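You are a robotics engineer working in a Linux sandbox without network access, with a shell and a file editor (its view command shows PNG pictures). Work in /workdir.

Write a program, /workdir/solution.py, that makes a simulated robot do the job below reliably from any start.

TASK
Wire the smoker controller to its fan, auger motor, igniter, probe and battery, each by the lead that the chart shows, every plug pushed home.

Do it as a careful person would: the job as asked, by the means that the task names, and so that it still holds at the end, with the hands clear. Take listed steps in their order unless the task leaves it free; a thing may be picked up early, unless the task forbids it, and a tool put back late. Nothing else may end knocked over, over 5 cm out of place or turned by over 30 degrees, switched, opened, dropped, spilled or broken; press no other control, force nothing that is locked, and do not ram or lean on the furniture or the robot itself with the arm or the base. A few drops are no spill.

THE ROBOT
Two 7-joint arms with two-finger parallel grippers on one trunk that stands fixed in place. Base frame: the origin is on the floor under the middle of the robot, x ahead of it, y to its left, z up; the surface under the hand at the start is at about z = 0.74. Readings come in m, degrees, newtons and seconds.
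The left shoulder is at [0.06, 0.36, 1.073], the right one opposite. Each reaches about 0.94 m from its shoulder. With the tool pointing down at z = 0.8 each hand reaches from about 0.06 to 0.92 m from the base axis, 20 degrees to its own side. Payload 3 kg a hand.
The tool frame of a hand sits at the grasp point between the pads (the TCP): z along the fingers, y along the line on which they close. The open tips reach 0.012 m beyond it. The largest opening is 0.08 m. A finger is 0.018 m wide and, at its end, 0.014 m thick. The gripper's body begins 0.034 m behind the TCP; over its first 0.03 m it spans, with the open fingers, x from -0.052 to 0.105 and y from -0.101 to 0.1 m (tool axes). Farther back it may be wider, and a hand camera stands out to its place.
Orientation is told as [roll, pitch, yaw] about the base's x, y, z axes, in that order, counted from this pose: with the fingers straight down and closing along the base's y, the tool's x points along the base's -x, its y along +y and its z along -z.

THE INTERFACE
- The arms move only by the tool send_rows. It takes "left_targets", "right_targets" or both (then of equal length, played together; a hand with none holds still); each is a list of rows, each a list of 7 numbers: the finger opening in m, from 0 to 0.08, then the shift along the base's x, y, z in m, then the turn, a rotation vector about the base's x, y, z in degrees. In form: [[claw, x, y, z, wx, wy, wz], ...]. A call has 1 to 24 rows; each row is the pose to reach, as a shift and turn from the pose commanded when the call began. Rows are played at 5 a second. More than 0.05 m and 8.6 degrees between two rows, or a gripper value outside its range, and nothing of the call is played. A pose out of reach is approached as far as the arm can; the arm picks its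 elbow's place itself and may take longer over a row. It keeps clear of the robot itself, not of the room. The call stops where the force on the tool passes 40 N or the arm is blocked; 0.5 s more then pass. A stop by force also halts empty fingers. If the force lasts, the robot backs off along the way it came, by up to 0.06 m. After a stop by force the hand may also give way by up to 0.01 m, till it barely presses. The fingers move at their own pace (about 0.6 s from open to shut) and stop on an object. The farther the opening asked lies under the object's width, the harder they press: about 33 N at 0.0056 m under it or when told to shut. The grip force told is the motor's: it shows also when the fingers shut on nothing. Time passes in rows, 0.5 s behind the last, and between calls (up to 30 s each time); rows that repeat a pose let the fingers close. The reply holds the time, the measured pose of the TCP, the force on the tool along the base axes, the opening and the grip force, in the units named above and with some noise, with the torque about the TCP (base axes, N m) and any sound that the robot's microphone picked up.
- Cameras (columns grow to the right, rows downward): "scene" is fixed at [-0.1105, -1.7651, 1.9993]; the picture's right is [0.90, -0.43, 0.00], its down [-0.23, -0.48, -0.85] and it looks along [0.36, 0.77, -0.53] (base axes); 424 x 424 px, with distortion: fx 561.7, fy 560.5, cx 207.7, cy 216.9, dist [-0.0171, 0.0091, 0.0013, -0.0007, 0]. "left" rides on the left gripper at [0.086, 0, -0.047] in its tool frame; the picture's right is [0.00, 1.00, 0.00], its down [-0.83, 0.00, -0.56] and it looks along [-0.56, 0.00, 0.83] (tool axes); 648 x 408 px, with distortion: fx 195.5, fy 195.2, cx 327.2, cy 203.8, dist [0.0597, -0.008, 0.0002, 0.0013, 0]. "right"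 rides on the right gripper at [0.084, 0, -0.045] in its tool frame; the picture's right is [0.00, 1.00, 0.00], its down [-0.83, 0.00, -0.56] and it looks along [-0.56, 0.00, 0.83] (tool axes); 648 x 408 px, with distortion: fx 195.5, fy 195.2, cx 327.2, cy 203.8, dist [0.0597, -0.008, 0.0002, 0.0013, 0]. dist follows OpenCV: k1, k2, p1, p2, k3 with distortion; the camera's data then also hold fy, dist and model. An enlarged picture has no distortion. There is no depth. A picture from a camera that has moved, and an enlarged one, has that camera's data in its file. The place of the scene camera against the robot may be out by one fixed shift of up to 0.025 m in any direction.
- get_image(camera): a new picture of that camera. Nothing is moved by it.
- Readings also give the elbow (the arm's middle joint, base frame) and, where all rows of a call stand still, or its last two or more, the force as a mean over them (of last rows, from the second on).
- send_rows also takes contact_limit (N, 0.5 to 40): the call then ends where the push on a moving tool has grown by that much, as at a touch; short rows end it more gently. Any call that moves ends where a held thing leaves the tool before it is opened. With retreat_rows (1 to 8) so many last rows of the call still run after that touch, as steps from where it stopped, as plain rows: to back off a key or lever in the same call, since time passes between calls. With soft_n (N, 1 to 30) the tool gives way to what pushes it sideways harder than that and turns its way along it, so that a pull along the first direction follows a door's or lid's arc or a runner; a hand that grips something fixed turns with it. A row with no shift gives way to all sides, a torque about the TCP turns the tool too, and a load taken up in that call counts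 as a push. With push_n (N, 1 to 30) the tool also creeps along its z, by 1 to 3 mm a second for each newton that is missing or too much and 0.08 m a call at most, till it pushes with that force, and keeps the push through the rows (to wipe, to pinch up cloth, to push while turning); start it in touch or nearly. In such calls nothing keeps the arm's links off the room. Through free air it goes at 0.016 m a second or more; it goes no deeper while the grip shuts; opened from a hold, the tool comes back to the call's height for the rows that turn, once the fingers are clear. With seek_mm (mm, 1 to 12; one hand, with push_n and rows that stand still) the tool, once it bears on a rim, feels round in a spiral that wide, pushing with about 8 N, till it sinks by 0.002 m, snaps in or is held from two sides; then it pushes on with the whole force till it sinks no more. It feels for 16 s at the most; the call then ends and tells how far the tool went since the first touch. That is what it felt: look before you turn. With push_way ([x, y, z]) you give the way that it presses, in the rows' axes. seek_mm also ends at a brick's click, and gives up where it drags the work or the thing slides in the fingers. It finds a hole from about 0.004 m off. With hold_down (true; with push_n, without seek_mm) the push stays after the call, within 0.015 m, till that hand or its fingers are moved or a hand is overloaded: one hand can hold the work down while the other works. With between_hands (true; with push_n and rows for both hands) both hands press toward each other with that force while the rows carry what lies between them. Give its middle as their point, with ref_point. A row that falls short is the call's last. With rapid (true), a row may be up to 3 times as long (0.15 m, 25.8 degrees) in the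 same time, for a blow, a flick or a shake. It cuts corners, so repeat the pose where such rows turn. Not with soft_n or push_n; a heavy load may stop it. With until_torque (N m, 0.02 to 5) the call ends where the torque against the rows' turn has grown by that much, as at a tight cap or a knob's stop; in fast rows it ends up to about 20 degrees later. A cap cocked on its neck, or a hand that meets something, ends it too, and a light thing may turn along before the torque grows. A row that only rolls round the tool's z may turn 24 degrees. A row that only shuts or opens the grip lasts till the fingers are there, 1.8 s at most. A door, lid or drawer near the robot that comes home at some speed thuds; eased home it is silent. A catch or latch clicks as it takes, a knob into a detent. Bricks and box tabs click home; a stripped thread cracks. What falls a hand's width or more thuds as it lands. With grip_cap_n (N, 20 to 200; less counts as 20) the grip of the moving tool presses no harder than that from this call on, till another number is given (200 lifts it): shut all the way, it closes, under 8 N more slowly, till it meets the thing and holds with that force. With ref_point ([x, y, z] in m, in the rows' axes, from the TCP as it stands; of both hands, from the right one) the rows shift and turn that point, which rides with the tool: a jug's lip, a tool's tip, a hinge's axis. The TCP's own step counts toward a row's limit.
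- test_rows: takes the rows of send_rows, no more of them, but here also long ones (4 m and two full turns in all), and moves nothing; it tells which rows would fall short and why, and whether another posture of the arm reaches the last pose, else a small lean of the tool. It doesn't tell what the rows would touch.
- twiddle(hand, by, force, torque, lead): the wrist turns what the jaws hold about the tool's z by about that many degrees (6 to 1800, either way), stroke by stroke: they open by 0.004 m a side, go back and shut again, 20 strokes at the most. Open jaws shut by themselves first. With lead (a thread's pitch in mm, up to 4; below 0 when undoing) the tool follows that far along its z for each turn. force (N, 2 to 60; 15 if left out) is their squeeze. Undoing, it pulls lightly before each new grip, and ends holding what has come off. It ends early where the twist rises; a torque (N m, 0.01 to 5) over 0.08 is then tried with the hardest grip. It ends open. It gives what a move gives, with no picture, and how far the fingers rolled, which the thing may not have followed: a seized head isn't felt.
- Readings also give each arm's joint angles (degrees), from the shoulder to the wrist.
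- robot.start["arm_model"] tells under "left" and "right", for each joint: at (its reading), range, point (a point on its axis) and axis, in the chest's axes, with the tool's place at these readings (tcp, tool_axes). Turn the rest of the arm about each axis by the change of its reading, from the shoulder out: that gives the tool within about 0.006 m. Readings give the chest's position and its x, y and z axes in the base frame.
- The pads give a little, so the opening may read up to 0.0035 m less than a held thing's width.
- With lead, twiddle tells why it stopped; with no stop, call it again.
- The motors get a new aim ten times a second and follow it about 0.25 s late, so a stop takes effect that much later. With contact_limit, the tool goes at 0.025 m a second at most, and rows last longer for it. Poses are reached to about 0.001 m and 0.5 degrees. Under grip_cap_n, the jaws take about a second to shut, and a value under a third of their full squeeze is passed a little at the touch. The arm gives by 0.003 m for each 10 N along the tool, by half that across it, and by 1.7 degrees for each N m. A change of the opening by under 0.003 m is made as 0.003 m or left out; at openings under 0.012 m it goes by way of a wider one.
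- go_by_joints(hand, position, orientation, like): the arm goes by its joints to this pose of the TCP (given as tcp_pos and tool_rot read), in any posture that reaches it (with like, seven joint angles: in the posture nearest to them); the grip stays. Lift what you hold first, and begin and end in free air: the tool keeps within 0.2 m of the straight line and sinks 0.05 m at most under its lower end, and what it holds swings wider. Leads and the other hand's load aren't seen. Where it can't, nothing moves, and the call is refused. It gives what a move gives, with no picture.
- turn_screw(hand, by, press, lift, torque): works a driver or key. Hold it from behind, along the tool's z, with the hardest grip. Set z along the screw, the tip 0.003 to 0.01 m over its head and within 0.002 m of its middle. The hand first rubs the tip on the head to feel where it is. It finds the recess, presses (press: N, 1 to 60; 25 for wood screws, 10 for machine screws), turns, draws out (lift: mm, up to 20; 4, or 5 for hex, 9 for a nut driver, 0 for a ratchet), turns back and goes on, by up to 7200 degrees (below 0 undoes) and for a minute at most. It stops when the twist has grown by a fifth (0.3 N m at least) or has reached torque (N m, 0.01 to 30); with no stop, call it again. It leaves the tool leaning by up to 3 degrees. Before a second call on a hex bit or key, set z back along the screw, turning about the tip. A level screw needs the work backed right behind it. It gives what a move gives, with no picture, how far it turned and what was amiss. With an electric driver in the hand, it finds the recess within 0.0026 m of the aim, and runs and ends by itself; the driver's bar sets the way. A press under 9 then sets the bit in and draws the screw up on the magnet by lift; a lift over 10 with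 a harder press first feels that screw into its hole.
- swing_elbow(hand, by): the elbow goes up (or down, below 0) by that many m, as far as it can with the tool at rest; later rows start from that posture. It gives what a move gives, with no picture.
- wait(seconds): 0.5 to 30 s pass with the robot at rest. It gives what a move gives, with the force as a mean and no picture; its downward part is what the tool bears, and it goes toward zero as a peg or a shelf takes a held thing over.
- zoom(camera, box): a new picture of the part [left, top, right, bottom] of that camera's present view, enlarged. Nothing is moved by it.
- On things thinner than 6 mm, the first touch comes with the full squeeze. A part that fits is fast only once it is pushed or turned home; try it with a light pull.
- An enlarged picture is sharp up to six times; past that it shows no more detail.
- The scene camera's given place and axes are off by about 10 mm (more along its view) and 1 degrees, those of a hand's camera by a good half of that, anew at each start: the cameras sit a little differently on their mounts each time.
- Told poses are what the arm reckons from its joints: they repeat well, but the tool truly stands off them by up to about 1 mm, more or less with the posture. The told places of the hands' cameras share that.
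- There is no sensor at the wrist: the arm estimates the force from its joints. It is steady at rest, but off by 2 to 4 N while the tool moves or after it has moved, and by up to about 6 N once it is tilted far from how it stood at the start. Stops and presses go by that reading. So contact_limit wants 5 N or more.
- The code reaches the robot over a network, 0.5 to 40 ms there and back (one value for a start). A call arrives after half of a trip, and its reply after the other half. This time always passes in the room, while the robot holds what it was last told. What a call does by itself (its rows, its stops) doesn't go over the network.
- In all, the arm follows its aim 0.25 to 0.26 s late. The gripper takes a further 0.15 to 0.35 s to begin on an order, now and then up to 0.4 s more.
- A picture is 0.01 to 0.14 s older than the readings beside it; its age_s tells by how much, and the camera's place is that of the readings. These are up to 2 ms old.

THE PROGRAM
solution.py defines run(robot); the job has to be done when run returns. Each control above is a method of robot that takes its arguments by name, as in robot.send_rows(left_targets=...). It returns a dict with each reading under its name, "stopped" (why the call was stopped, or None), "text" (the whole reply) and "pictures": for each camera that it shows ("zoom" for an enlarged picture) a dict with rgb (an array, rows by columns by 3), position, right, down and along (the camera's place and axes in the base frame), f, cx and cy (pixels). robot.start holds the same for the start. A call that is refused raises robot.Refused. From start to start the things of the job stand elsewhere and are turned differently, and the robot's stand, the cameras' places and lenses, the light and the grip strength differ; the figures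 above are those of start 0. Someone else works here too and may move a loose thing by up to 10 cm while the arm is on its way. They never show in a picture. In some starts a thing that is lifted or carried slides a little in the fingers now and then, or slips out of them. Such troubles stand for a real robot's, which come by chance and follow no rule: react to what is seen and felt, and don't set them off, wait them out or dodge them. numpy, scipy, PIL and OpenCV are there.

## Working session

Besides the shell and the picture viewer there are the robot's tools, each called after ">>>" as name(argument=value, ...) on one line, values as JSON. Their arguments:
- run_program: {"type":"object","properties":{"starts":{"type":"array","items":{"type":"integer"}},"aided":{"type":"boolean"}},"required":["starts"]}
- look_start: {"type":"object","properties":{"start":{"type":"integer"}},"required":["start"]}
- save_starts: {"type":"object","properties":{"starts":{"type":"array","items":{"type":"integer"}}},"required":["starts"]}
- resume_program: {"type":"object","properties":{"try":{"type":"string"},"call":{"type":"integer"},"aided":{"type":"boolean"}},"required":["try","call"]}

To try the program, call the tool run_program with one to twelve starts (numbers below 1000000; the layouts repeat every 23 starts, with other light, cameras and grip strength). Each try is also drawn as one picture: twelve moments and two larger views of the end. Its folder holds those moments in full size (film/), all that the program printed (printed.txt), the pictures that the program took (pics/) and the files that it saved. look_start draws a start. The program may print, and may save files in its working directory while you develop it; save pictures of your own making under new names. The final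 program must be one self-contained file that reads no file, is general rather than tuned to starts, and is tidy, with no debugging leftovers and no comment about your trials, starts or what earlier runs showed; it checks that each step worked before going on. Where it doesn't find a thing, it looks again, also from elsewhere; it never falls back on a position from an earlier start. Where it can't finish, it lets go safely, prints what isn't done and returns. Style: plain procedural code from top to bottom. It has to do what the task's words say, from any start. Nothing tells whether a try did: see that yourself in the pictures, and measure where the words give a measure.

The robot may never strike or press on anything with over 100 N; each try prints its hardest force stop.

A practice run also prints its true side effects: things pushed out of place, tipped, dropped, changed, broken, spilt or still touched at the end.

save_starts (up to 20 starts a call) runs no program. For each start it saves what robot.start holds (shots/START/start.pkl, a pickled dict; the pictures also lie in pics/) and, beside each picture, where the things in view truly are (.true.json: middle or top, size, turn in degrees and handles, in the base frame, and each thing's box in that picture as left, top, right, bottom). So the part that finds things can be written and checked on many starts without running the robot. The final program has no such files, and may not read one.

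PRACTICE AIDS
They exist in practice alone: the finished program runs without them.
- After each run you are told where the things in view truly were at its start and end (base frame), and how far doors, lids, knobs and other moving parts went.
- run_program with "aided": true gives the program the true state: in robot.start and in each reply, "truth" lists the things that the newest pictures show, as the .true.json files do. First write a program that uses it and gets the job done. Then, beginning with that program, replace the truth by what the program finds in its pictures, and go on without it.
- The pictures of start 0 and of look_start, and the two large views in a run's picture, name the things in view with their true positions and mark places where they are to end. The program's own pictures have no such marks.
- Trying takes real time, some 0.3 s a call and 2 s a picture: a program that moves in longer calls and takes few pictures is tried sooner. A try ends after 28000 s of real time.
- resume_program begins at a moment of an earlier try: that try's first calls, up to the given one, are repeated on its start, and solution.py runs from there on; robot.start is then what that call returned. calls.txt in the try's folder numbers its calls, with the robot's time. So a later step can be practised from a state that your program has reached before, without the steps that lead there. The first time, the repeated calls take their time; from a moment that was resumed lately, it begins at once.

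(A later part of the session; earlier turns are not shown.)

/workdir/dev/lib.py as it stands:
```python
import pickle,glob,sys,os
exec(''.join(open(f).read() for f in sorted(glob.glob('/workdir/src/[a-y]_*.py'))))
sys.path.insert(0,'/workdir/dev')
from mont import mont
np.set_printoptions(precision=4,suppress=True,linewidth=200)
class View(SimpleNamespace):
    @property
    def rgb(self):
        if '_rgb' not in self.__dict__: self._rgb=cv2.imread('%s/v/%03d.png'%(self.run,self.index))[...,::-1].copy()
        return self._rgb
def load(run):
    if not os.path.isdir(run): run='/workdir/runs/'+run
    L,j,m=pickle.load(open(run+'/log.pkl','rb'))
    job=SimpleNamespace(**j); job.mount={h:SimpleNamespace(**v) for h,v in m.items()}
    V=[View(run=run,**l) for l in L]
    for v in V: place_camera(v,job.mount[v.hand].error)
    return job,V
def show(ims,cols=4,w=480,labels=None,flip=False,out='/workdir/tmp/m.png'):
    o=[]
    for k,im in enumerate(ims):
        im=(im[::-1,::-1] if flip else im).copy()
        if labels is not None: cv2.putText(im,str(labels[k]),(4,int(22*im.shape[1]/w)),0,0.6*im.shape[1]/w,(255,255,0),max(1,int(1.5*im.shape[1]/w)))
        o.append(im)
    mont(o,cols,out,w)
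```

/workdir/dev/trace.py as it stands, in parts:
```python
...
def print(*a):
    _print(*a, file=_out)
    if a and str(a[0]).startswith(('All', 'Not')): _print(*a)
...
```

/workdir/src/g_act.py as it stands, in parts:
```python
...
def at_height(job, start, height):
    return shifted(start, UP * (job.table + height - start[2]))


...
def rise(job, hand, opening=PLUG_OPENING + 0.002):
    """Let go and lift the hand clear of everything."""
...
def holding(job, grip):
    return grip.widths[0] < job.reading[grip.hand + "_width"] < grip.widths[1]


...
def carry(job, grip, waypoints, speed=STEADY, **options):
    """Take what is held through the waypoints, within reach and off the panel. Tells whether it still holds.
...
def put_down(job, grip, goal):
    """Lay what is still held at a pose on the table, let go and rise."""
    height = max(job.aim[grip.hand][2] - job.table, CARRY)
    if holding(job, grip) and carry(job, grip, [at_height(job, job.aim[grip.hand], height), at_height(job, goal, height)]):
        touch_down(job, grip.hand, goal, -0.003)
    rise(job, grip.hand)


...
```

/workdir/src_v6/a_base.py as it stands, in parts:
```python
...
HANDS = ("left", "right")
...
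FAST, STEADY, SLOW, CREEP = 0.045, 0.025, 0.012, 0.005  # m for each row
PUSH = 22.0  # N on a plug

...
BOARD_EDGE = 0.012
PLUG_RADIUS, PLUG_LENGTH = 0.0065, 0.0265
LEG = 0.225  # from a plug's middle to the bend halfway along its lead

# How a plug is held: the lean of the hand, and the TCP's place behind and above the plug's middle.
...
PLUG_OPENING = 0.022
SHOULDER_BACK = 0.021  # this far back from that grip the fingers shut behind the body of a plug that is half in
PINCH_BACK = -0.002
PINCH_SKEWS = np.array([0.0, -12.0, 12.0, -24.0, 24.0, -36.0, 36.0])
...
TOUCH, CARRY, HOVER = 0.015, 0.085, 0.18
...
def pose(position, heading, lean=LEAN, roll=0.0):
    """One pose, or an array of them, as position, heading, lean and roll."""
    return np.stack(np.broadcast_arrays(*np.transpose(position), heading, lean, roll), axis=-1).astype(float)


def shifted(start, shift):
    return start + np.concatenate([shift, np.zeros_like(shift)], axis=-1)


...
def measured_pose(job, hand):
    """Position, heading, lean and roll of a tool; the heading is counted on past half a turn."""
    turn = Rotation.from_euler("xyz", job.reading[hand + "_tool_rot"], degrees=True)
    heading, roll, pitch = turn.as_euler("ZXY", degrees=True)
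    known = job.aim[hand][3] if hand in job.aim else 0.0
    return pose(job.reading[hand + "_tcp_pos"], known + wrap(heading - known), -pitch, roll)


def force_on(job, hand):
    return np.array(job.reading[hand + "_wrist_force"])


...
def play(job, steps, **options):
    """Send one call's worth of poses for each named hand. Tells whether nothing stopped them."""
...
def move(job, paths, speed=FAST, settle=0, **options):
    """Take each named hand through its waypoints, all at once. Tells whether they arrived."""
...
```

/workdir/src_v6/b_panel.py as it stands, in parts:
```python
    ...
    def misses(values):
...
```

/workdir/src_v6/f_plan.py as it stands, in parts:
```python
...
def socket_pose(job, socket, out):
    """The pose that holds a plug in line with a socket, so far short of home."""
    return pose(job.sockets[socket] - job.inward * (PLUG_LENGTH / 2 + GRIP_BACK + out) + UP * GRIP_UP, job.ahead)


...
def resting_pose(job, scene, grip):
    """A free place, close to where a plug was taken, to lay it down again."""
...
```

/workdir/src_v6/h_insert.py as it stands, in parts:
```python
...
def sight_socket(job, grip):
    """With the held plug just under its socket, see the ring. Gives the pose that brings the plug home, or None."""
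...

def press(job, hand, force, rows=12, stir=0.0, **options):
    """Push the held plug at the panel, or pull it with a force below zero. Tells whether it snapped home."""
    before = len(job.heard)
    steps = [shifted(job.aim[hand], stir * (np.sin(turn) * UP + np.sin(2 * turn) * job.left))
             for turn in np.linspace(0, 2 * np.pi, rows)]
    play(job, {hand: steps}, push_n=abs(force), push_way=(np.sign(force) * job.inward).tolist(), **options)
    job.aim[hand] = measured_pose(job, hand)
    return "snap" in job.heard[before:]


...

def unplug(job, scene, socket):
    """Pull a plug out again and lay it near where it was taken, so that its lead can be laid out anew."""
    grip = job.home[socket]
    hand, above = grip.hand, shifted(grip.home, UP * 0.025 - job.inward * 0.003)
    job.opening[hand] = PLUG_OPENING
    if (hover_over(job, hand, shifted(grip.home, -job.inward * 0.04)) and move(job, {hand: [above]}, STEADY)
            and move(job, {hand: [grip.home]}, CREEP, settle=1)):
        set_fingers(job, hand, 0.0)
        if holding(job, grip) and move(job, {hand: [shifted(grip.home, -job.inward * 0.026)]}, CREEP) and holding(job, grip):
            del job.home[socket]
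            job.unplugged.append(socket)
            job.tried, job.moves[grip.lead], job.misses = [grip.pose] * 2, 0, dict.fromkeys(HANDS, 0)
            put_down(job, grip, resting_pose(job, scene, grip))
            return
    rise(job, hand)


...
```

```bash
cd /workdir && cat > tmp/ins.py <<'EOF'
import sys,glob,numpy as np
rows=[]
for f in sorted(glob.glob('runs/%s_*/trace.txt'%sys.argv[1])):
    L=open(f).read().splitlines(); seen=set(); hand=None
    for i,l in enumerate(L):
        w=l.split()
        if w and w[0]=='take': hand=w[3][0]
        if w and w[0]=='plug_in' and i+2<len(L) and 'ring' in L[i+1]:
            first=w[2] not in seen; seen.add(w[2])
            P=[]
            for m in L[i+2:]:
                if not m.strip().startswith('push'): break
                v=m.split(); P.append((v[1],*map(float,v[2:5]),'snap' in m))
            if not P: continue
            ring=[float(x) for x in L[i+1].replace('[',' ').replace(']',' ').split()[1:]]
            rows.append((f[5:17],hand,w[2],first,ring,P))
hit=[];miss=[]
for r in rows:
    P=r[5]; S=[p for p in P if p[0]=='S9']
    m=bool(S) and (S[0][1]-P[0][1]>2.2 or P[0][1]<-4.5)
    (miss if m else hit).append(r)
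    if m: print(r[:5],P[0],S[0])
for h in 'lr':
    a=np.array([r[5][0][1:4] for r in hit if r[1]==h and r[3]]); print(h,len(a),a.mean(0).round(2),a.std(0).round(2))
print(len([r for r in miss if r[3]]),'first misses of',len([r for r in rows if r[3]]))
EOF
python3 tmp/ins.py 030
```

```text
('030_start161', 'r', '0', False, [-0.0, 3.0, -1.1]) ('p17', -5.3, 0.7, -0.5, False) ('S9', -0.2, -1.9, 1.4, False)
('030_start161', 'l', '6', False, [0.0, -0.1, 0.2]) ('p17', -5.3, 0.3, -0.9, False) ('S9', -4.7, -0.7, 1.4, False)
('030_start161', 'l', '6', False, [0.0, -0.1, 0.3]) ('p17', -9.0, -0.2, -0.7, False) ('S9', -8.4, 0.8, 1.4, False)
('030_start161', 'r', '3', False, [-0.0, 2.8, -1.6]) ('p17', -7.8, 1.1, -0.9, False) ('S9', -3.6, -0.6, -0.6, False)
('030_start161', 'r', '7', True, [-0.0, 0.9, -1.3]) ('p17', -9.4, 0.5, -0.2, False) ('S9', -3.3, -0.9, 1.9, False)
('030_start161', 'r', '8', True, [-0.0, 0.0, -1.1]) ('p17', -6.3, -0.4, -0.4, False) ('S9', -2.8, -1.6, 0.6, False)
('030_start161', 'r', '2', True, [-0.0, 3.4, -1.6]) ('p17', -6.0, -0.2, -0.2, False) ('S9', -0.5, -1.1, 1.6, False)
('030_start162', 'l', '0', False, [0.0, 0.9, 1.1]) ('p17', -6.1, -0.7, -1.7, False) ('S9', -3.9, -0.3, 2.4, False)
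('030_start163', 'r', '8', False, [-0.0, -1.4, -0.2]) ('p17', -5.2, 0.7, -0.3, False) ('S9', -1.6, 1.7, -2.6, False)
('030_start170', 'r', '8', True, [-0.0, -0.3, -0.9]) ('p17', -2.8, -0.2, 0.8, False) ('S9', 0.2, -0.5, 0.9, False)
('030_start170', 'r', '8', False, [-0.0, -0.2, -1.1]) ('p17', -4.4, -0.4, 0.4, False) ('S9', 0.1, -0.4, 5.5, False)
('030_start170', 'r', '2', True, [0.0, 2.6, -1.9]) ('p17', -4.2, 1.1, -0.5, False) ('S9', 1.2, -0.7, 3.3, False)
('030_start170', 'r', '2', False, [0.0, 2.5, -1.6]) ('p17', -2.8, 0.5, 1.0, False) ('S9', 1.5, -1.1, 2.2, False)
('030_start170', 'r', '4', False, [0.0, 1.8, -2.0]) ('p17', -3.3, 0.4, 0.2, False) ('S9', 0.5, -0.8, 5.8, False)
('030_start170', 'l', '4', False, [0.0, 0.7, 0.8]) ('p17', -4.7, 0.1, -1.5, False) ('S9', -2.8, 0.4, 3.7, False)
('030_start170', 'r', '4', False, [0.0, 2.1, -2.2]) ('p17', -3.7, 0.7, 0.2, False) ('S9', 0.7, -1.7, 0.8, False)
('030_start174', 'r', '2', False, [-0.0, -0.4, -1.1]) ('p17', -6.4, 1.8, 0.3, False) ('S9', -5.0, 0.3, 5.2, False)
('030_start176', 'l', '6', True, [-0.0, -1.3, 0.5]) ('p17', -8.0, -0.1, -1.5, False) ('S9', -3.2, 0.5, 2.8, False)
('030_start177', 'r', '1', True, [-0.0, -3.1, -0.3]) ('p17', -4.6, 1.9, 0.9, False) ('S9', -0.6, 2.2, 0.6, False)
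('030_start182', 'r', '7', True, [-0.0, 1.6, -0.5]) ('p17', -3.6, -1.0, 0.1, False) ('S9', -0.1, -3.0, 1.6, False)
('030_start182', 'r', '3', False, [-0.0, 3.9, 1.1]) ('p17', -5.3, 0.7, -0.2, False) ('S9', 0.1, -2.1, 3.4, False)
('030_start182', 'r', '2', True, [-0.0, 4.5, 1.5]) ('p17', -4.9, -0.0, -0.6, False) ('S9', -1.5, -2.7, 3.8, False)
('030_start182', 'r', '2', False, [-0.0, 4.1, 0.8]) ('p17', 0.6, -0.8, 0.1, False) ('S9', 3.1, -2.2, 1.0, False)
('030_start182', 'r', '2', False, [-0.0, 4.2, 0.8]) ('p17', 0.3, -0.3, 0.3, False) ('S9', 3.4, -1.0, 0.7, False)
('030_start182', 'r', '2', False, [-0.0, 3.8, 0.3]) ('p17', -5.3, 0.3, 0.5, False) ('S9', -0.5, -1.5, -1.1, False)
('030_start182', 'r', '2', False, [-0.0, 4.1, 0.6]) ('p17', -1.0, -1.0, -0.3, False) ('S9', 1.9, -1.3, 1.2, False)
('030_start183', 'r', '8', False, [-0.0, -0.4, -0.2]) ('p17', -3.0, 0.8, -0.2, False) ('S9', 1.0, 1.5, -0.6, False)
('030_start183', 'r', '8', False, [-0.0, -0.7, -0.2]) ('p17', -3.7, 0.5, 0.4, False) ('S9', 1.3, 1.0, 9.3, False)
l 62 [ 0.95 -0.21 -0.59] [2.13 0.66 0.62]
r 44 [1.28 0.67 0.49] [2.   0.96 0.59]
9 first misses of 115
```

```bash
cd /workdir && grep -n "PIN_IN\|GIVE" src_v5/*.py | head; python3 - <<'EOF'
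import re
p='src/h_insert.py'; s=open(p).read()
a=s.index('def press('); b=s.index('def unplug(')
new='''def press(job, hand, force, steps, **options):
    """Push the held plug at the panel while the hand goes through the poses. Tells whether it snapped home."""
    before = len(job.heard)
    play(job, {hand: steps}, push_n=force, push_way=job.inward.tolist(), **options)
    job.aim[hand] = measured_pose(job, hand)
    return "snap" in job.heard[before:]


def rocked(job, start, pivot, by):
    """A pose that leans more by so many degrees, turned about the pivot."""
    arm = Rotation.from_rotvec(-by * job.left, degrees=True).apply(start[:3] - pivot)
    return pose(pivot + arm, start[3], start[4] + by, start[5])


def push_in(job, grip, home, feel):
    """Push a plug straight in, or feel for the hole first; rock one that sticks in it. Tells whether it snapped home."""
    hand = grip.hand
    for out in (0.026, 0.014):
        move(job, {hand: [shifted(home, -job.inward * out)]}, SLOW, settle=1)
        job.aim[hand] = measured_pose(job, hand)
    if not holding(job, grip) or np.linalg.norm((job.aim[hand] - home)[:3] + job.inward * out) > 0.004:
        return False
    if press(job, hand, PUSH, [job.aim[hand]] * 2, seek_mm=4) if feel else press(job, hand, 15, [job.aim[hand]] * 12):
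        return True
    if (home - job.aim[hand])[:3] @ job.inward > PIN_SHORT + 0.002 * feel:
        return False
    return (any(press(job, hand, force, [job.aim[hand]] * 8) for force in (PUSH, HARD_PUSH))
            or any(press(job, hand, PUSH, [rocked(job, job.aim[hand], job.sockets[grip.socket], by * part)
                                           for part in np.clip(np.arange(-1, 10) / 7, 0, 1)], soft_n=6)
                   for by in (10, -16) if holding(job, grip)))


def plug_in(job, scene, grip):
    """Bring the held plug to its socket and push it home; if that fails, lay it down again."""
    hand = grip.hand
    start, goal = at_height(job, job.aim[hand], CARRY), at_height(job, socket_pose(job, grip.socket, 0.045), CARRY)
    turned = start + (goal - start) * min(0.12 / np.linalg.norm((goal - start)[:3]), 1.0)
    turned[3] = goal[3]
    sighted = sight_socket(job, grip) if carry(job, grip, [start, turned, goal]) else None
    for feel in (False, True, True) if sighted is not None else ():
        home = shifted(sighted, job.bias[hand])
        snapped = push_in(job, grip, home, feel)
        if snapped:
            press(job, hand, np.clip(2 - force_on(job, hand) @ job.inward, PUSH, HARD_PUSH), [job.aim[hand]] * 6)
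        if -force_on(job, hand) @ job.inward > 8:
            press(job, hand, 4, [job.aim[hand]] * 6)
        if snapped:
            job.bias[hand] += np.clip((job.aim[hand] - home)[:3], -0.003, 0.003) * [0.5, 0.5, 0.0]
            grip.home = pose(job.aim[hand][:3], job.ahead)
            job.home[grip.socket], job.misses = grip, dict.fromkeys(HANDS, 0)
            rise(job, hand)
            return
        move(job, {hand: [shifted(job.aim[hand], -job.inward * (0.026 - (home - job.aim[hand])[:3] @ job.inward))]}, CREEP)
    job.misses[hand] += 1
    job.tried.append(grip.pose)
    put_down(job, grip, resting_pose(job, scene, grip))


'''
s=s[:a]+new+s[b:]
open(p,'w').write(s)
p='src/a_base.py'; s=open(p).read()
s=s.replace("PUSH = 22.0  # N on a plug","PUSH, HARD_PUSH = 23.0, 27.0  # N on a plug")
s=s.replace("SHOULDER_BACK = 0.021  # this far back from that grip the fingers shut behind the body of a plug that is half in\n","")
s=s.replace("PLUG_RADIUS, PLUG_LENGTH = 0.0065, 0.0265\n","PLUG_RADIUS, PLUG_LENGTH = 0.0065, 0.0265\nPIN_SHORT = 0.006  # a plug that stops farther than this from home has missed the hole\n")
open(p,'w').write(s)
EOF
grep -n "bias" src_v5/z_run.py src/*.py; grep -n "def find_controller" -A32 src/b_panel.py
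```

```text
src_v5/a_base.py:24:GIVE = 0.0003  # m that an arm yields for each N
src_v5/a_base.py:33:PIN_IN = -0.0065  # this close to home, a plug's pin is past the rim of the hole
src_v5/h_insert.py:20:        play(job, {hand: [shifted(job.aim[hand], -job.inward * GIVE * (load - 4))] * 2})
src_v5/h_insert.py:38:    if (job.aim[hand] - home)[:3] @ job.inward < PIN_IN or not holding(job, grip):
src_v5/h_insert.py:57:            if depth > PIN_IN:
src_v5/z_run.py:78:                          bias=dict.fromkeys(HANDS, np.zeros(3)), free=(BOARD_EDGE, 0.34, 0.7, -0.7), ports=None, home={},
src/h_insert.py:54:        home = shifted(sighted, job.bias[hand])
src/h_insert.py:61:            job.bias[hand] += np.clip((job.aim[hand] - home)[:3], -0.003, 0.003) * [0.5, 0.5, 0.0]
63:def find_controller(job):
64-    """Look along the table, from several places if need be, for the controller's row of sockets."""
65-    height = TABLE_GUESS + SOCKET_HEIGHT
66-    across = np.array([0.0, 1.0, 0.0])
67-    for x, y, z in ((0.62, 0.0, 1.02), (0.58, 0.12, 0.96), (0.58, -0.12, 0.96), (0.50, 0.0, 1.0)):
68-        move(job, {hand: [pose([x, y + 0.22 * SIDE[hand], z], 0, 35)] for hand in HANDS}, settle=1)
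69-        for offset in (0.04, 0.2, -0.12):
70-            for hand in HANDS:
71-                middle = np.array([x + 0.18, y + offset * SIDE[hand], height])
72-                view = look(job, hand, corners(middle, across * 0.21, UP * 0.08))
73-                row = row_of_five(view, find_rings(view, middle, across, 0.3, 0.1, 0.0008, 0.7), height)
74-                if row is not None:
75-                    set_panel(job, on_plane(view, row, UP * height, UP))
76-                    return
77-    raise CannotFinish("the controller was not found")
78-
79-
80-def adjust(job, sightings, sockets, caution):
81-    """Fit the sockets' places and both cameras' mounts to sightings (view, socket numbers, pixels)."""
82-    def misses(values):
83-        points, errors = values[12:].reshape(-1, 3), dict(zip(HANDS, values[:12].reshape(2, 6)))
84-        parts = [values[:12] * caution, (points - sockets).ravel() * 0.002,
85-                 (points[:, 2] - points[:5, 2].mean()) * 0.1]
86-        for view, numbers, pixels in sightings:
87-            place_camera(view, errors[view.hand])
88-            scale = np.linalg.norm(points[numbers] - view.origin, axis=1, keepdims=True) / view.focal
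89-            parts.append(((project(view, points[numbers]) - pixels) * scale).ravel())
90-        return np.concatenate(parts) * 1000
91-
92-    guess = np.r_[job.mount["left"].error, job.mount["right"].error, sockets.ravel()]
93-    values = least_squares(misses, guess, loss="soft_l1", f_scale=0.3, x_scale=0.01).x
94-    for hand, error in zip(HANDS, values[:12].reshape(2, 6)):
95-        job.mount[hand].error = error
```

```bash
cd /workdir && for n in 170 163 182 161; do echo "== $n"; python3 dev/brief.py 030_start$n | sed -E 's/ p17.*//' | cut -c1-230 | head -34; done
```

```text
== 170

0 #41 o: !!#45 46N move failed rake {'left': array([-4., -0., 0., -0., -0., -0.])} RAKE white True (0.046 -0.058 h-0) #41
1 #52 o: | make g R s=0.23 c0.64
2 #70 o: | make w R s=0.21 c2.06
3 #88 o: RAKE orange True (0.060 -0.120 h-0) #88
4 #99 o: | make r L s=0.23 c1.64
5 #117 o: d13.08 | adva o L s=0.23 c0.42
6 #135 o: d0.00 | wire o L body c0.00 ->5 v63
7 #155 o: d0.00 | wire o L body c0.00 ->0 v69
8 #175 r: dinf | adva r R s=0.22 c0.99
9 #193 r: d0.07 | wire r L body c0.07 ->1 v81
10 #213 r: d0.08 | wire r L body c0.08 ->6 v87
11 #233 p: d3.64 | adva p R s=0.23 c0.35
12 #251 p: d0.17 | wire p L body c0.17 ->3 v99
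13 #273 p: d0.10 | wire p L body c0.10 ->7 v105
14 #293 g: | make g R s=0.23 c0.51
15 #311 g: d0.00 | wire g R body c0.00 ->8 v117
16 #338 g: d0.90 | wire g R body c0.90 ->8 v123
17 #370 g: d0.00 | wire g R body c0.00 ->2 v129
18 #397 g: d0.90 | wire g R body c0.90 ->2 v135
19 #421 w: dinf | adva w R s=0.21 c1.00
20 #439 w: d0.63 | wire w R body c0.63 ->9 v147
21 #459 w: d0.75 | wire w R body c0.75 ->4 v153
22 #486 w: d1.43 | wire w L body c1.43 ->4 v159
23 #513 w: d0.95 | wire w R body c0.95 ->4 v165
24 #540 w: d1.60
25 #545 w: d1.59 UNPLUG 9 #545 w=0.0120 z=37.8 !!#550 ['heard: pop'] CHECK [0, 1, 2, 3, 5, 6, 7, 8] t1010
26 #565 w: d2.96 | adva w R s=0.21 c2.33
27 #583 w: d1.70 | adva w R s=0.22 c2.31
28 #601 w: d0.63 | wire w R body c0.63 ->9 v195
29 #628 w: d1.52 | wire w R body c1.52 ->9 v201
30 #648 w: d0.36 | wire w R body c0.36 ->4 v207
31 #675 w: d1.28 | wire w L body c1.28 ->4 v213
32 #702 w: d0.56 | wire w R body c0.56 ->4 v219
== 163

0 #41 o: | make p R s=0.23 c0.30
1 #59 o: | make r R s=0.22 c1.47 w=0.0020 z=-0.2
2 #77 o: | make g L s=0.22 c2.12 w=0.0020 z=0.4
3 #96 o: | make o L s=0.22 c0.84 w=0.0020 z=0.4
4 #114 o: d0.00 | wire o L body c0.00 ->0 v55
5 #134 o: d0.00 | wire o L body c0.00 ->5 v61
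6 #161 o: d0.90 | wire o L body c0.90 ->5 v67
7 #187 r: | make w R s=0.23 c1.18 w=0.0020 z=-0.3
8 #205 r: dinf | adva r R s=0.22 c0.99 w=0.0020 z=-0.2
9 #223 r: d0.44 | wire r L body c0.44 ->1 v85
10 #250 r: d1.08 | wire r L body c1.08 ->1 v91
11 #272 r: d0.07 | wire r L body c0.07 ->6 v97
12 #298 p: dinf | adva p R s=0.23 c0.44 w=0.0020 z=-0.2 Ur
13 #318 p: d0.10 | wire p L body c0.10 ->3 v109
14 #338 p: d0.10 | wire p L body c0.10 ->7 v115
15 #358 g: | make w R s=0.22 c0.21 w=0.0020 z=0.1
16 #376 g: d10.53 | adva g L s=0.22 c1.70 w=0.0020 z=0.3
17 #394 g: d0.10 | wire g L body c0.10 ->2 v133
18 #421 g: d0.60 | wire g L body c0.60 ->2 v139
19 #448 g: d0.99 | wire g R body c0.99 ->2 v145
20 #475 g: d2.05 | adva g R s=0.23 c1.69
21 #494 g: d1.96 | wire g R body c1.96 ->8 v157
22 #528 g: d1.27 | wire g R body c1.27 ->8 v163
23 #555 g: d1.50 | wire g R body c1.50 ->8 v169
24 #581 g: d0.00 | wire g R body c0.00 ->2 v175
25 #601 w: d0.00 | wire w R body c0.00 ->9 v181
26 #621 w: d0.00 | wire w R body c0.00 ->4 v187
== 182

0 #43 o: | make r L s=0.22 c0.26
1 #61 o: | make g L s=0.20 c4.67
2 #79 o: dinf | adva o L s=0.23 c1.47
3 #97 o: d0.66 | wire o L body c0.66 ->5 v49
4 #117 o: d0.00 | wire o L body c0.00 ->0 v55
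5 #137 r: | make w R s=0.22 c0.61
6 #155 r: d3.57 | adva r R s=0.23 c1.48 w=0.0034 z=0.4
7 #173 r: d0.07 | wire r L body c0.07 ->1 v73
8 #193 r: d0.07 | wire r L body c0.07 ->6 v79
9 #213 p: | make g R s=0.22 c1.77 w=0.0026 z=3.0
10 #231 p: dinf | adva p R s=0.23 c0.37
11 #249 p: d0.07 | wire p R body c0.07 ->3 v97
12 #276 p: d0.99 | wire p L body c0.99 ->3 v103
13 #296 p: d0.01 | wire p R body c0.01 ->7 v109
14 #323 p: d0.97 | wire p R body c0.97 !!#327 stopped in row 7 (right hand): the force on the tool changed by as much as was asked; the  move failed touch_down {'right': array([-0., -0., 2., 0., -0., -0.])} ->7 v115
15 #350 p: d1.80 | wire p R body c1.80 ->7 v121
16 #377 p: d0.97 | wire p R body c0.97 -> None
17 #386 p: d2.17
18 #391 p: d2.77 UNPLUG 3 #391 w=0.0117 z=39.7 !!#396 ['heard: pop'] CHECK [0, 1, 5, 6] t700
19 #411 p: d1.28 | adva p R s=0.22 c0.93
20 #430 p: d0.07 | wire p R body c0.07 ->7 v150
21 #457 p: d0.94 | wire p R body c0.94 ->7 v156
22 #483 p: d0.07 | wire p R body c0.07 ->3 v162
23 #510 p: d0.37 | wire p R body c0.37 ->3 v168
24 #530 g: dinf | adva g R s=0.23 c1.21
25 #548 g: d0.09 | wire g R body c0.09 ->8 v180
26 #568 g: d0.00 | wire g R body c0.00 ->2 v186
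27 #595 g: d0.39 | wire g L body c0.39 ->2 v192
28 #622 g: dinf
29 #627 g: dinf UNPLUG 8 #627 w=0.0114 z=40.2 !!#632 ['heard: pop'] CHECK [0, 1, 3, 5, 6, 7] t1150
30 #647 g: !!#651 stopped in row 2 (right hand): the force on the tool changed by as much as was asked; the  move failed rake {'right': array([26., -1., 1., -0., -0., -0.])} RAKE green True (0.064 -0.240 h0) #647
31 #658 g: !!#662 40N move failed rake {'right': array([-10., 0., 1., -0., 0., -0.])} RAKE green True (0.074 -0.256 h0) #658
32 #669 g: RAKE green False #669 d2.95 | adva g R s=0.16 c2.22 SHAKE r #682 v219
== 161

0 #41 o: RAKE red False #41 RAKE white True (0.044 -0.170 h0) #41
1 #52 o: RAKE red False #52 | make r R s=0.19 c1.86 Ul
2 #72 o: | make g R s=0.23 c2.05 w=0.0018 z=0.4
3 #90 o: dinf | adva o L s=0.22 c0.71
4 #108 o: d0.00 | wire o L body c0.00 ->5 v53
5 #128 o: d0.00 | wire o L body c0.00 ->0 v59
6 #155 o: d0.30 | wire o L body c0.30 ->0 v65
7 #182 o: d1.20 | wire o L body c1.20 ->0 v71
8 #209 o: d2.10
9 #214 o: d2.10 UNPLUG 5 #214 w=0.0114 z=39.2 !!#219 ['heard: pop'] CHECK [] t401
10 #234 o: d1.30 | adva o L s=0.23 c0.81 w=0.0015 z=-0.7
11 #253 o: d0.09 | wire o L body c0.09 ->0 v95
12 #280 o: d0.66 | wire o R body c0.66 ->0 v101
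13 #307 o: d1.08 | wire o R body c1.08 ->0 v107
14 #334 o: d2.38 | adva o R s=0.23 c0.44 w=0.0018 z=0.4
15 #352 o: d0.37 | wire o L body c0.37 ->0 v119
16 #379 o: d1.90 | wire o R body c1.90 ->0 v125
17 #405 o: d0.00 | wire o L body c0.00 ->5 v131
18 #425 r: | make p R s=0.23 c0.18 w=0.0015 z=0.4
19 #443 r: d9.83 | adva r R s=0.21 c1.48
20 #461 r: d0.95 | wire r L body c0.95 ->6 v149
21 #490 r: d0.92 | wire r L body c0.92 ->6 v155
22 #517 r: RAKE red False #517 d6.24 | adva r L s=0.08 c4.05 SHAKE l #531 v162 Ul
23 #542 r: d6.22 | adva r L s=0.20 c0.94
24 #560 r: d1.19 | wire r L body c1.19 ->6 v173
25 #587 r: d1.76 | wire r L body c1.76 ->6 v179
26 #614 r: d3.00 | adva r L s=0.22 c0.93
27 #632 r: d2.67 | wire r L body c2.67 ->6 v191
28 #665 r: d0.00 | wire r L body c0.00 ->1 v197
29 #685 p: | make w R s=0.22 c0.20 w=0.0018 z=0.2
30 #703 p: d0.62 | wire p R body c0.62 ->3 v209
31 #730 p: d1.21 | adva p R s=0.22 c0.41
32 #748 p: d0.10 | wire p L body c0.10 ->3 v221
```

```bash
cd /workdir && sed -n 43,48p runs/030_start170/calls.txt | cut -c1-420; grep -n -B3 -A3 "#45 \|#662 " runs/030_start170/trace.txt runs/030_start182/trace.txt | cut -c1-260 | head -30; for n in 161 162 163 164 167 171 174 176 177 183; do echo "== $n"; python3 dev/brief.py 030_start$n | sed -E 's/ p17.*//' | grep -E "RAKE|SHAKE|None|!!|failed" | cut -c1-200; done
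```

```text
43 34.5 s send_rows
44 36.2 s send_rows
45 40.0 s send_rows
46 41.4 s send_rows
47 43.3 s send_rows
48 46.8 s send_rows
runs/030_start170/trace.txt-1-   UNWIND l [-36, 47, 54, 80, -31, 91, 20] -> [4, 34, -2, 81, 2, 85, 1] dt 3.1 [ 0.     0.     0.001  0.006  0.1   -0.094]
runs/030_start170/trace.txt-2-SURVEY #41 v26 t27 lead orange home [] o(0.162 -0.231 h-129) o(0.128 -0.257 h-128) r(0.149 +0.243 h108) r(0.191 +0.229 h108) p(0.202 -0.354 h-97) p(0.159 -0.358 h-96) g(0.140 +0.375 h75) g(0.182 +0.386 h76) w(0.053 +0.058 h117) w(
runs/030_start170/trace.txt:3:   !! #45 t40 stopped in row 7 (left hand): the force on the tool passed its limit at 46 N (the readings are from after the stop); the commanded pose is now the measured one []
runs/030_start170/trace.txt-4-   move failed rake {'left': array([-4., -0.,  0., -0., -0., -0.])}
runs/030_start170/trace.txt-5-   RAKE white True (0.046 -0.058 h-0) #41
runs/030_start170/trace.txt-6-SURVEY #52 v30 t47 lead orange home [] o(0.162 -0.231 h-128) o(0.128 -0.257 h-128) r(0.150 +0.247 h112) r(0.191 +0.230 h107) p(0.202 -0.354 h-97) p(0.159 -0.359 h-96) g(0.140 +0.375 h75) g(0.183 +0.386 h76) w(0.050 +0.060 h100) w(
--
runs/030_start182/trace.txt-235-   move failed rake {'right': array([26., -1.,  1., -0., -0., -0.])}
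runs/030_start182/trace.txt-236-   RAKE green True (0.064 -0.240 h0) #647
runs/030_start182/trace.txt-237-SURVEY #658 v209 t1166 lead green home [0, 1, 3, 5, 6, 7] g(0.094 -0.253 h48) g(0.160 -0.189 h79) w(0.183 -0.352 h90) w(0.142 -0.352 h99)
runs/030_start182/trace.txt:238:   !! #662 t1176 stopped in row 4 (right hand): the force on the tool passed its limit at 40 N (the readings are from after the stop); the commanded pose is now the measured one []
runs/030_start182/trace.txt-239-   move failed rake {'right': array([-10.,   0.,   1.,  -0.,   0.,  -0.])}
runs/030_start182/trace.txt-240-   RAKE green True (0.074 -0.256 h0) #658
runs/030_start182/trace.txt-241-SURVEY #669 v213 t1182 lead green home [0, 1, 3, 5, 6, 7] g(0.123 -0.236 h54) g(0.166 -0.189 h69) w(0.183 -0.352 h90) w(0.142 -0.350 h99)
== 161
0 #41 o: RAKE red False #41 RAKE white True (0.044 -0.170 h0) #41
1 #52 o: RAKE red False #52 | make r R s=0.19 c1.86 Ul
9 #214 o: d2.10 UNPLUG 5 #214 w=0.0114 z=39.2 !!#219 ['heard: pop'] CHECK [] t401
22 #517 r: RAKE red False #517 d6.24 | adva r L s=0.08 c4.05 SHAKE l #531 v162 Ul
48 #1137 g: d0.00 | wire g R body c0.00 !!#1142 40N ->2 v317
== 162
8 #203 o: d2.10 UNPLUG 5 #203 w=0.0116 z=40.6 !!#208 ['heard: pop'] CHECK [] t367
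25 #592 r: d4.18 | adva r R s=0.23 c0.74 w=0.0000 z=0.7 -> None
== 163
== 164
10 #249 p: RAKE purple True (0.066 -0.002 h-0) #249
== 167
13 #291 g: dinf | adva g L s=0.22 c1.63 w=0.0000 z=0.9 -> None
== 171
0 #41 o: RAKE orange False #41 | make r R s=0.23 c0.82
1 #59 o: RAKE orange False #59 | make g L s=0.22 c2.28
2 #77 o: RAKE orange False #77 RAKE green True (0.038 -0.156 h0) #77
3 #88 o: RAKE orange False #88 d12.36 | adva o L s=0.19 c0.91
5 #124 o: d1.26 | wire o L body c1.26 -> None
6 #133 o: d1.80 | wire o L body c1.80 -> None
7 #142 o: d2.32 | adva o L s=0.20 c0.43 -> None
8 #151 o: d2.38 | wire o L body c2.38 -> None
20 #376 g: dinf | adva g R s=0.23 c0.89 -> None
21 #385 g: dinf | adva g R s=0.23 c1.06 -> None
22 #394 g: dinf | adva g R s=0.21 c0.76 -> None
23 #403 g: dinf | adva g R s=0.21 c1.09 -> None
24 #412 g: dinf | adva g R s=0.18 c1.46 -> None
28 #483 w: dinf | adva w R s=0.23 c0.36 -> None
29 #492 w: dinf | adva w R s=0.23 c0.58 -> None
30 #501 w: dinf | adva w R s=0.21 c0.43 -> None
== 174
20 #437 g: d1.89 UNPLUG 8 #437 w=0.0116 z=38.5 !!#442 ['heard: pop'] CHECK [0, 1, 3, 5, 6, 7] t807
== 176
9 #230 o: dinf UNPLUG 0 #230 w=0.0119 z=40.6 !!#235 ['heard: pop'] CHECK [] t439
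15 #355 r: d2.49 | adva r L s=0.20 c1.02 -> None
16 #364 r: d2.51 | adva r L s=0.18 c0.83 -> None
17 #373 r: d2.69 | adva r L s=0.18 c1.23 w=0.0000 z=1.1 -> None
34 #735 w: d2.14 UNPLUG 9 #735 w=0.0119 z=38.7 !!#740 ['heard: pop'] CHECK [0, 1, 2, 3, 5, 6, 7, 8] t1400
== 177
7 #184 r: RAKE green False #184 d0.47 | wire r R body c0.47 ->1 v73
13 #330 g: RAKE green False #330 dinf | adva g L s=0.12 c3.43
14 #349 g: d1.79 | adva g R s=0.20 c1.70 w=0.0025 z=3.9 !!#357 stopped in row 24 (right hand): the held thing left the tool; the commanded pose is now th move failed carry {'right': array([ 12., 42., 
22 #510 g: d2.22 UNPLUG 2 #510 w=0.0118 z=39.9 !!#515 ['heard: pop'] CHECK [0, 1, 3, 5, 6, 7] t1028
23 #530 g: d0.61 | wire g L body c0.61 -> None
24 #539 g: d2.81 | adva g R s=0.05 c3.77 SHAKE r #553 v174
25 #562 g: RAKE green False #562 d3.28 | adva g R s=0.18 c1.64 !!#567 54N
26 #580 g: | make w R s=0.22 c1.05 SHAKE r #593 v186
28 #633 g: d0.00 | wire g R body c0.00 move failed hover_over {'right': array([ 2., -2., 4., -0., 1., 0.]), ' ->2 v197
29 #654 w: dinf | adva w R s=0.23 c0.42 -> None
30 #663 w: dinf | adva w R s=0.23 c0.66 -> None
== 183
```

```bash
cd /workdir && grep -n -B6 -A4 "!! #567" runs/030_start177/trace.txt | cut -c1-330; grep -n -B4 -A3 "!! #1142" runs/030_start161/trace.txt | cut -c1-300; grep -n -A3 "SURVEY #376\|SURVEY #385\|SURVEY #412\|SURVEY #421" runs/030_start171/trace.txt | cut -c1-220; cat tmp/s1.py | head -30; cat dev/seq.py | head -50
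```

```text
202-   SHAKE r #553 v174
203-SURVEY #562 v174 t1100 lead green home [0, 1, 3, 5, 6, 7] g(0.138 -0.446 h-11) g(0.209 -0.120 h93) w(0.144 -0.345 h104) w(0.208 -0.355 h95)
204-   RAKE green False  #562
205-   direct 3.28
206- take advance green right cable s=0.18 o=0.020 (0.261 -0.349 h-49) cost 1.64 #562 v178
207-   place (0.173 -0.444 h90) hand 6
208:   !! #567 t1109 stopped in row 1 (right hand): the force on the tool passed its limit at 54 N (the readings are from after the stop); the commanded pose is now the measured one []
209-   shut w=0.0025 z=1.2 F [ 0.8  0.  -1.3] open 0.020 q [54, 37, -41, 144, -24, 0, 98]
210-SURVEY #580 v180 t1137 lead green home [0, 1, 3, 5, 6, 7] g(0.122 -0.315 h119) g(0.201 -0.245 h97) w(0.144 -0.345 h102) w(0.209 -0.355 h97)
211- take make_room white right cable s=0.22 o=0.020 (0.140 -0.544 h12) cost 1.05 #580 v184
212-   place (0.068 -0.544 h90) hand 2
428-   push p5 1.9 -1.6 0.8 lean 23 dt 2  F-5
429-SURVEY #1137 v312 t2286 lead green home [0, 1, 3, 5, 6, 7, 8] g(0.196 -0.209 h86) w(0.178 -0.342 h84) w(0.122 -0.333 h84)
430-   direct 0.00
431- take wire green right body (0.197 -0.220 h86) cost 0.00 #1137 v316
432:   !! #1142 t2295 stopped in row 1 (right hand): the force on the tool passed its limit at 40 N (the readings are from after the stop); the commanded pose is now the measured one []
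433-   shut w=0.0117 z=0.2 F [-1.7  2.4  1.1] open 0.022 q [3, 33, 4, 125, 53, 27, -128]
434-   plug_in socket 2 #1143 v317
435-   ring [-0.   3.4 -1.6]
125:SURVEY #376 v140 t612 lead green home [0, 1, 3, 5, 6, 7] g(0.161 -0.386 h79) g(0.062 -0.409 h81) w(0.111 -0.318 h61) w(0.067 -0.347 h84)
126-   direct inf
127- take advance green right cable s=0.23 o=0.020 (0.112 -0.587 h-21) cost 0.89 #376 v144
128-   place (0.173 -0.425 h90) hand -22
--
130:SURVEY #385 v145 t621 lead green home [0, 1, 3, 5, 6, 7] g(0.161 -0.386 h79) g(0.062 -0.409 h81) w(0.111 -0.318 h60) w(0.067 -0.348 h84)
131-   direct inf
132- take advance green right cable s=0.23 o=0.020 (0.116 -0.585 h159) cost 1.06 #385 v149
133-   place (0.177 -0.423 h90) hand 158
--
145:SURVEY #412 v160 t656 lead green home [0, 1, 3, 5, 6, 7] g(0.161 -0.386 h79) g(0.062 -0.409 h81) w(0.110 -0.317 h60) w(0.067 -0.347 h84)
146-   direct inf
147- take advance green right cable s=0.18 o=0.020 (0.145 -0.556 h-56) cost 1.46 #412 v164
148-   place (0.173 -0.425 h90) hand -34
--
150:SURVEY #421 v165 t665 lead green home [0, 1, 3, 5, 6, 7] g(0.161 -0.386 h79) g(0.062 -0.408 h81) w(0.111 -0.317 h60) w(0.067 -0.347 h84)
151-   direct inf
152- take advance green right cable s=0.20 o=0.020 (0.079 -0.595 h-43) cost 1.49 #421 v169
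153-   place (0.174 -0.426 h90) hand -61
exec(open('/workdir/dev/lib.py').read())
job,V=load(sys.argv[1]); idx=eval(sys.argv[2])
cols=int(sys.argv[3]) if len(sys.argv)>3 else 4
w=int(sys.argv[4]) if len(sys.argv)>4 else 400
show([V[i].rgb for i in idx],cols,w,['%d %s'%(i,V[i].tag[:8]) for i in idx],flip=len(sys.argv)>5)
# usage: seq.py RUN first last [step mm] -> tmp/m.png : top-down mosaics of the surveys with the actions that followed
exec(open('/workdir/dev/lib.py').read())
import re
run=sys.argv[1]; job,V=load(run)
first,last=int(sys.argv[2]),int(sys.argv[3]); mm=float(sys.argv[4]) if len(sys.argv)>4 else 2.0
L,R=(float(sys.argv[5]),float(sys.argv[6])) if len(sys.argv)>5 else (0.56,-0.52)
lines=open('/workdir/runs/%s/trace.txt'%run).read().splitlines()
S=[i for i,l in enumerate(lines) if l.startswith('SURVEY')]
def mosaic(views):
    st=mm/1000
    pts=grid(on_panel(job,-0.01,L,0.003-SOCKET_HEIGHT),-job.left*st,-job.inward*st,int((L-R)/st),int(0.31/st))
    out=np.zeros((*pts.shape[:2],3),np.uint8); near=np.full(pts.shape[:2],np.inf)
    for v in views:
        im,ins=resample(v,pts,cv2.GaussianBlur(v.rgb,(0,0),0.5*mm)); d=np.where(ins,np.linalg.norm(pts-v.origin,axis=2),np.inf)
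        out[d<near]=im[d<near]; near=np.minimum(near,d)
    return out
def px(o,l): return (int((L-l)*1000/mm),int((o+0.01)*1000/mm))
ims=[]
for n in range(first,min(last+1,len(S))):
    i=S[n]; v=int(re.search(r' v(\d+)',lines[i]).group(1)); im=mosaic(V[v:v+4])
    txt='%d v%d'%(n,v)
    for l in lines[i+1:S[n+1] if n+1<len(S) else None]:
        m=re.search(r'\(([\d.]+) ([+-][\d.]+) h(-?\d+)\)',l)
        if m and (l.startswith(' take') or l.startswith('   place')):
            o,a,h=map(float,m.groups()); c=(255,255,0) if l.startswith(' take') else (0,255,255)
            p=px(o,a); q=px(o-0.03*np.cos(np.radians(h)),a+0.03*np.sin(np.radians(h)))
            cv2.circle(im,p,3,c,1); cv2.line(im,p,q,c,1)
            if l.startswith(' take'): txt+=' '+' '.join(l.split()[2:5])
        if 'plug_in' in l: txt+=' ->'+l.split()[2]
        if 'snap' in l: txt+=' OK'
        if 'thud' in l: txt+=' THUD'
        if '-> None' in l: txt+=' none'
    cv2.putText(im,txt,(2,im.shape[0]-4),0,0.45,(255,255,255),1)
    ims.append(np.pad(im,((1,1),(1,1),(0,0))))
cols=max(1,1650//ims[0].shape[1]); cols=min(cols,len(ims))
while len(ims)%cols: ims.append(ims[0]*0)
cv2.imwrite('/workdir/tmp/m.png',np.vstack([np.hstack(ims[k:k+cols]) for k in range(0,len(ims),cols)])[...,::-1])
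print(len(S),'surveys')
```

```bash
cd /workdir && cat src/d_table.py
```

```text
# ---------------------------------------------------------------- the leads on the table

def ground_of(image, window):
    """A picture without the things in it that are much narrower than the window."""
    small = cv2.resize(image, None, fx=1 / 3, fy=1 / 3, interpolation=cv2.INTER_AREA)
    return cv2.resize(cv2.medianBlur(small, window // 6 * 2 + 1), image.shape[1::-1])


def lead_shares(job, image, ground):
    """For each lead, how much of each pixel it covers, judged against the colour of the ground."""
    ratio = (cv2.GaussianBlur(image, (0, 0), 0.7) + 4.0) / (ground + 4.0)
    tint = chroma(ratio)
    cast = ground.reshape(-1, 3).mean(axis=0)
    tints = chroma(np.array(job.colours) / (cast / cast.mean()))
    coloured = np.abs(chroma(np.array(job.colours))) > 0.1
    turns = np.abs(np.angle(tint / tints[:, None, None])) + np.where(coloured, 0, 9)[:, None, None]
    shares = np.abs(tint) / np.abs(tints)[:, None, None] * (turns == turns.min(axis=0)) * (turns < 0.6)
    contrast = np.clip((250 / (ground + 4.0)).mean(axis=-1) - 1, 0.12, 0.45)
    shares[~coloured] = (ratio.mean(axis=-1) - 1.02 - 4 * np.maximum(np.abs(tint) - 0.08, 0)) / contrast
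    return np.clip(shares * 1.6 - 0.3, 0, 1).astype(np.float32)


def other_leads(shares, lead):
    return np.delete(shares, lead, axis=0).max(axis=0)


def open_sockets(job, lead):
    return [socket for socket in job.ports[lead] if socket not in job.home]


def table_grid(job):
    """Points a millimetre apart, just above the free part of the table."""
    near, far, left, right = job.free
    return grid(on_panel(job, near, left, 0.004 - SOCKET_HEIGHT), -job.left * 0.001, -job.inward * 0.001,
                int((left - right) * 1000), int((far - near) * 1000))


def map_value(job, image, points):
    """What a map of the table holds at the points; zero beyond it."""
    out, left, _ = panel_place(job, points)
    return ndimage.map_coordinates(image, [1000 * (out - job.free[0]), 1000 * (job.free[2] - left)], order=1)


def measure_table(job, views):
    """Narrow the free part of the table to where its colour goes on."""
    points = table_grid(job)[::4, ::4]
    alike = np.zeros(points.shape[:2], bool)
    for view in views:
        image, inside = resample(view, points)
        image = cv2.medianBlur(image, 5) + 4.0
        colour = np.median(image[:40][inside[:40]], axis=0)
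        alike |= inside & (np.abs(chroma(image / colour)) < 0.055)
    depth = np.argmax(np.cumsum(alike.mean(axis=1) - 0.5))
    sums = np.cumsum(alike[:depth].mean(axis=0) - 0.5)
    near, _, left, _ = job.free
    job.free = (near, near + 0.004 * (depth - 1), left - 0.004 * (np.argmin(sums) + 4), left - 0.004 * (np.argmax(sums) - 4))


def plug_pattern():
    """Places on and around a plug, along and across it from its middle, and what each counts for."""
    along, across = np.mgrid[-0.032:0.0221:0.002, -0.012:0.0121:0.002].reshape(2, -1)
    half, aside = PLUG_LENGTH / 2, np.abs(across)
    body = (np.abs(along) < half - 0.001) & (aside < PLUG_RADIUS - 0.001)
    tail = (along < -half) & (aside < 0.001)
    front = (along > half + 0.004) & (aside < 0.005)
    around = (aside > PLUG_RADIUS + 0.003) | ((along < -half - 0.004) & (aside > 0.005))
    weights = sum(weight * part / part.sum() for weight, part in ((0.75, body), (0.25, tail), (-0.35, front), (-1.0, around)))
    return (along + 1j * across)[weights != 0], weights[weights != 0]


def find_plugs(job, view, shares, lead, points):
    """A lead's plugs in a map made from one view; other leads may hide parts of them."""
    share, others = shares[lead], other_leads(shares, lead)
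    pattern, weights = plug_pattern()
    turns = np.exp(1j * np.radians(np.arange(-180, 180, 6)))
    shifts = np.mgrid[-6:7:1.5, -6:7:1.5].reshape(2, -1).T @ [1, 1j]
    places = shifts[:, None, None] + 1000 * pattern * turns[:, None]
    blob = cv2.GaussianBlur(share + 0.5 * others * (cv2.blur(share, (13, 13)) > 0.35), (0, 0), 5)
    peaks = np.argwhere((blob > 0.5) & (blob == ndimage.maximum_filter(blob, 13)))
    plugs = []
    for row, column in sorted(peaks, key=lambda peak: -blob[tuple(peak)])[:8]:
        own, hidden = (ndimage.map_coordinates(image, [row - places.real, column - places.imag], order=1)
                       for image in (share, others))
        scores = own @ weights + 0.6 * hidden @ np.maximum(weights, 0)
        best = turns[np.argmax(scores.max(axis=0))]
        likely = np.exp((scores - scores.max()) / 0.03) * ((turns / best).real > 0.8)
        shift, turn = likely.sum(axis=1) @ shifts / likely.sum() / 1000, likely.sum(axis=0) @ turns
        middle = points[row, column] + shift.real * job.inward + shift.imag * job.left
        middle = on_plane(view, project(view, middle), UP * (job.table + PLUG_RADIUS), UP)
        plugs.append(SimpleNamespace(lead=lead, middle=middle, heading=job.ahead + np.angle(turn, deg=True),
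                                     score=scores.max()))
    return plugs


def cable_points(share, points):
    """Every second point of a map where a lead's share shows its cable."""
    return points[::2, ::2][cv2.blur(share, (3, 3))[::2, ::2] > 0.38]


def cable_headings(points, places):
    """The direction, one way or the other, in which a cable of these points runs at the places."""
    flat = points[:, 0] + 1j * points[:, 1]
    return np.array([np.angle(((flat[near] - flat[near].mean()) ** 2).sum(), deg=True) / 2
                     for near in cKDTree(points).query_ball_point(places, 0.012)])


def lead_graph(job, scene, lead):
    """Points on a lead, and the lengths between neighbours; a gap that no other lead fills counts as longer."""
    points = cable_points(scene.shares[lead], table_grid(job))
    if len(points) < 30:
        return points[:0], None
    first, second = cKDTree(points).query_pairs(0.02, output_type="ndarray").T
    steps = points[second] - points[first]
    filled = np.min([map_value(job, scene.shares.max(axis=0), points[first] + part * steps) for part in (0.25, 0.5, 0.75)], axis=0)
    lengths = np.linalg.norm(steps, axis=1)
    lengths = lengths * (1 + 10 * lengths) * np.where(filled > 0.25, 1, 4)
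    graph = sparse.csr_matrix((lengths, (first, second)), shape=(len(points),) * 2)
    pieces = connected_components(graph, directed=False)[1]
    kept = np.bincount(pieces)[pieces] >= 30
    return points[kept], graph[kept][:, kept]


def trace_lead(job, scene, lead):
    """How a loose lead lies: its points, how far along it each is from a plug, and its bend."""
    points, graph = lead_graph(job, scene, lead)
    if len(points) == 0:
        return None
    thickest = points[np.argmax(map_value(job, cv2.GaussianBlur(scene.shares[lead], (0, 0), 6), points))]
    ends = [plug.middle for plug in scene.plugs[lead]] or [thickest]
    gaps, nearest = cKDTree(points).query(ends)
    from_plug = (dijkstra(graph, directed=False, indices=nearest) + gaps[:, None]).min(axis=0)
    points, from_plug = points[np.isfinite(from_plug)], from_plug[np.isfinite(from_plug)]
    off_bend = np.abs(from_plug - (np.clip(from_plug.max(), LEG, 1.1 * LEG) if len(ends) == 2 else LEG))
    return SimpleNamespace(lead=lead, points=points, from_plug=from_plug, off_bend=off_bend,
                           bend=points[np.argmin(off_bend)], middle=points.mean(axis=0))


def lies_on(job, scene, upper, lower):
    """Whether one lead hides a part of another."""
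    first, second = cKDTree(lower.points).query_pairs(0.012, output_type="ndarray").T
    between = (lower.points[first] + lower.points[second]) / 2
    on_top = map_value(job, scene.shares[upper.lead] - scene.shares[lower.lead], between) > 0.5
    return (on_top & (cKDTree(upper.points).query(between)[0] < 0.002)).sum() > 4


def map_table(job, views):
    """For each lead, a map of where it is on the table, its loose plugs and, if both are loose, how it lies."""
    points = table_grid(job)
    nearest = np.full(points.shape[:2], np.inf)
    scene = SimpleNamespace(shares=np.zeros((len(PORTS), *nearest.shape), np.float32), plugs=[[] for _ in PORTS])
    found = []
    for view in views:
        image, inside = resample(view, points)
        columns = np.flatnonzero(inside.any(axis=0))
        part = np.s_[..., columns[0]:columns[-1] + 1]
        image, inside, seen_points = image[:, part[1]], inside[part], points[:, part[1]]
        shares = lead_shares(job, image, ground_of(image, 60)) * inside
        distance = np.where(inside, np.linalg.norm(seen_points - view.origin, axis=2), np.inf)
        scene.shares[part] = np.where(distance < nearest[part], shares, scene.shares[part])
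        nearest[part] = np.minimum(nearest[part], distance)
        found += [plug for lead in range(len(PORTS)) if open_sockets(job, lead)
                  for plug in find_plugs(job, view, shares, lead, seen_points)]
    for plug in sorted(found, key=lambda plug: -plug.score):
        plugs = scene.plugs[plug.lead]
        if (plug.score > 0.6 and len(plugs) < len(open_sockets(job, plug.lead))
                and all(np.linalg.norm(plug.middle - other.middle) > 0.019 for other in plugs)):
            plugs.append(plug)
    scene.lies = [trace_lead(job, scene, lead) if len(open_sockets(job, lead)) == 2 else None for lead in range(len(PORTS))]
    return scene


def look_at_table(job, again=0):
    """Four pictures that cover the table, from both hands above it; each time again from another place."""
    out, left = ((0.09, 0.0), (0.12, 0.05), (0.07, -0.05))[again % 3]
    goals = {hand: pose(on_panel(job, out, left + 0.24 * side, 0.19), job.ahead, -20) for hand, side in SIDE.items()}
    for _ in range(3):
        arrived = move(job, {hand: [goal] for hand, goal in goals.items()}, settle=1)
        for hand, goal in goals.items():
            if np.abs(job.reading[hand + "_joint angles"])[[2, 4]].max() > 50:
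                unwind(job, hand, goal)
        if arrived:
            break
    return [look(job, hand, corners(on_panel(job, 0.16, aside * side, -SOCKET_HEIGHT), job.left * 0.19, job.inward * 0.16))
            for hand, side in SIDE.items() for aside in (0.13, 0.44)]
```

```bash
cd /workdir && python3 tmp/s1.py 030_start171 "[143,144,149,154,159,164,169,186]" 4 410 >/dev/null; cp tmp/m.png tmp/m1.png; sed -n 565,569p runs/030_start177/calls.txt; grep -n "SURVEY #483" -A3 runs/030_start171/trace.txt | cut -c1-200
```

```text
565 1106.3 s send_rows
566 1108.2 s send_rows
567 1109.3 s send_rows
568 1110.2 s send_rows
569 1121.6 s send_rows
176:SURVEY #483 v183 t777 lead white home [0, 1, 2, 3, 5, 6, 7, 8] w(0.109 -0.310 h68) w(0.067 -0.348 h84)
177-   direct inf
178- take advance white right cable s=0.23 o=0.020 (0.114 -0.515 h-26) cost 0.36 #483 v187
179-   place (0.173 -0.505 h90) hand -21
```

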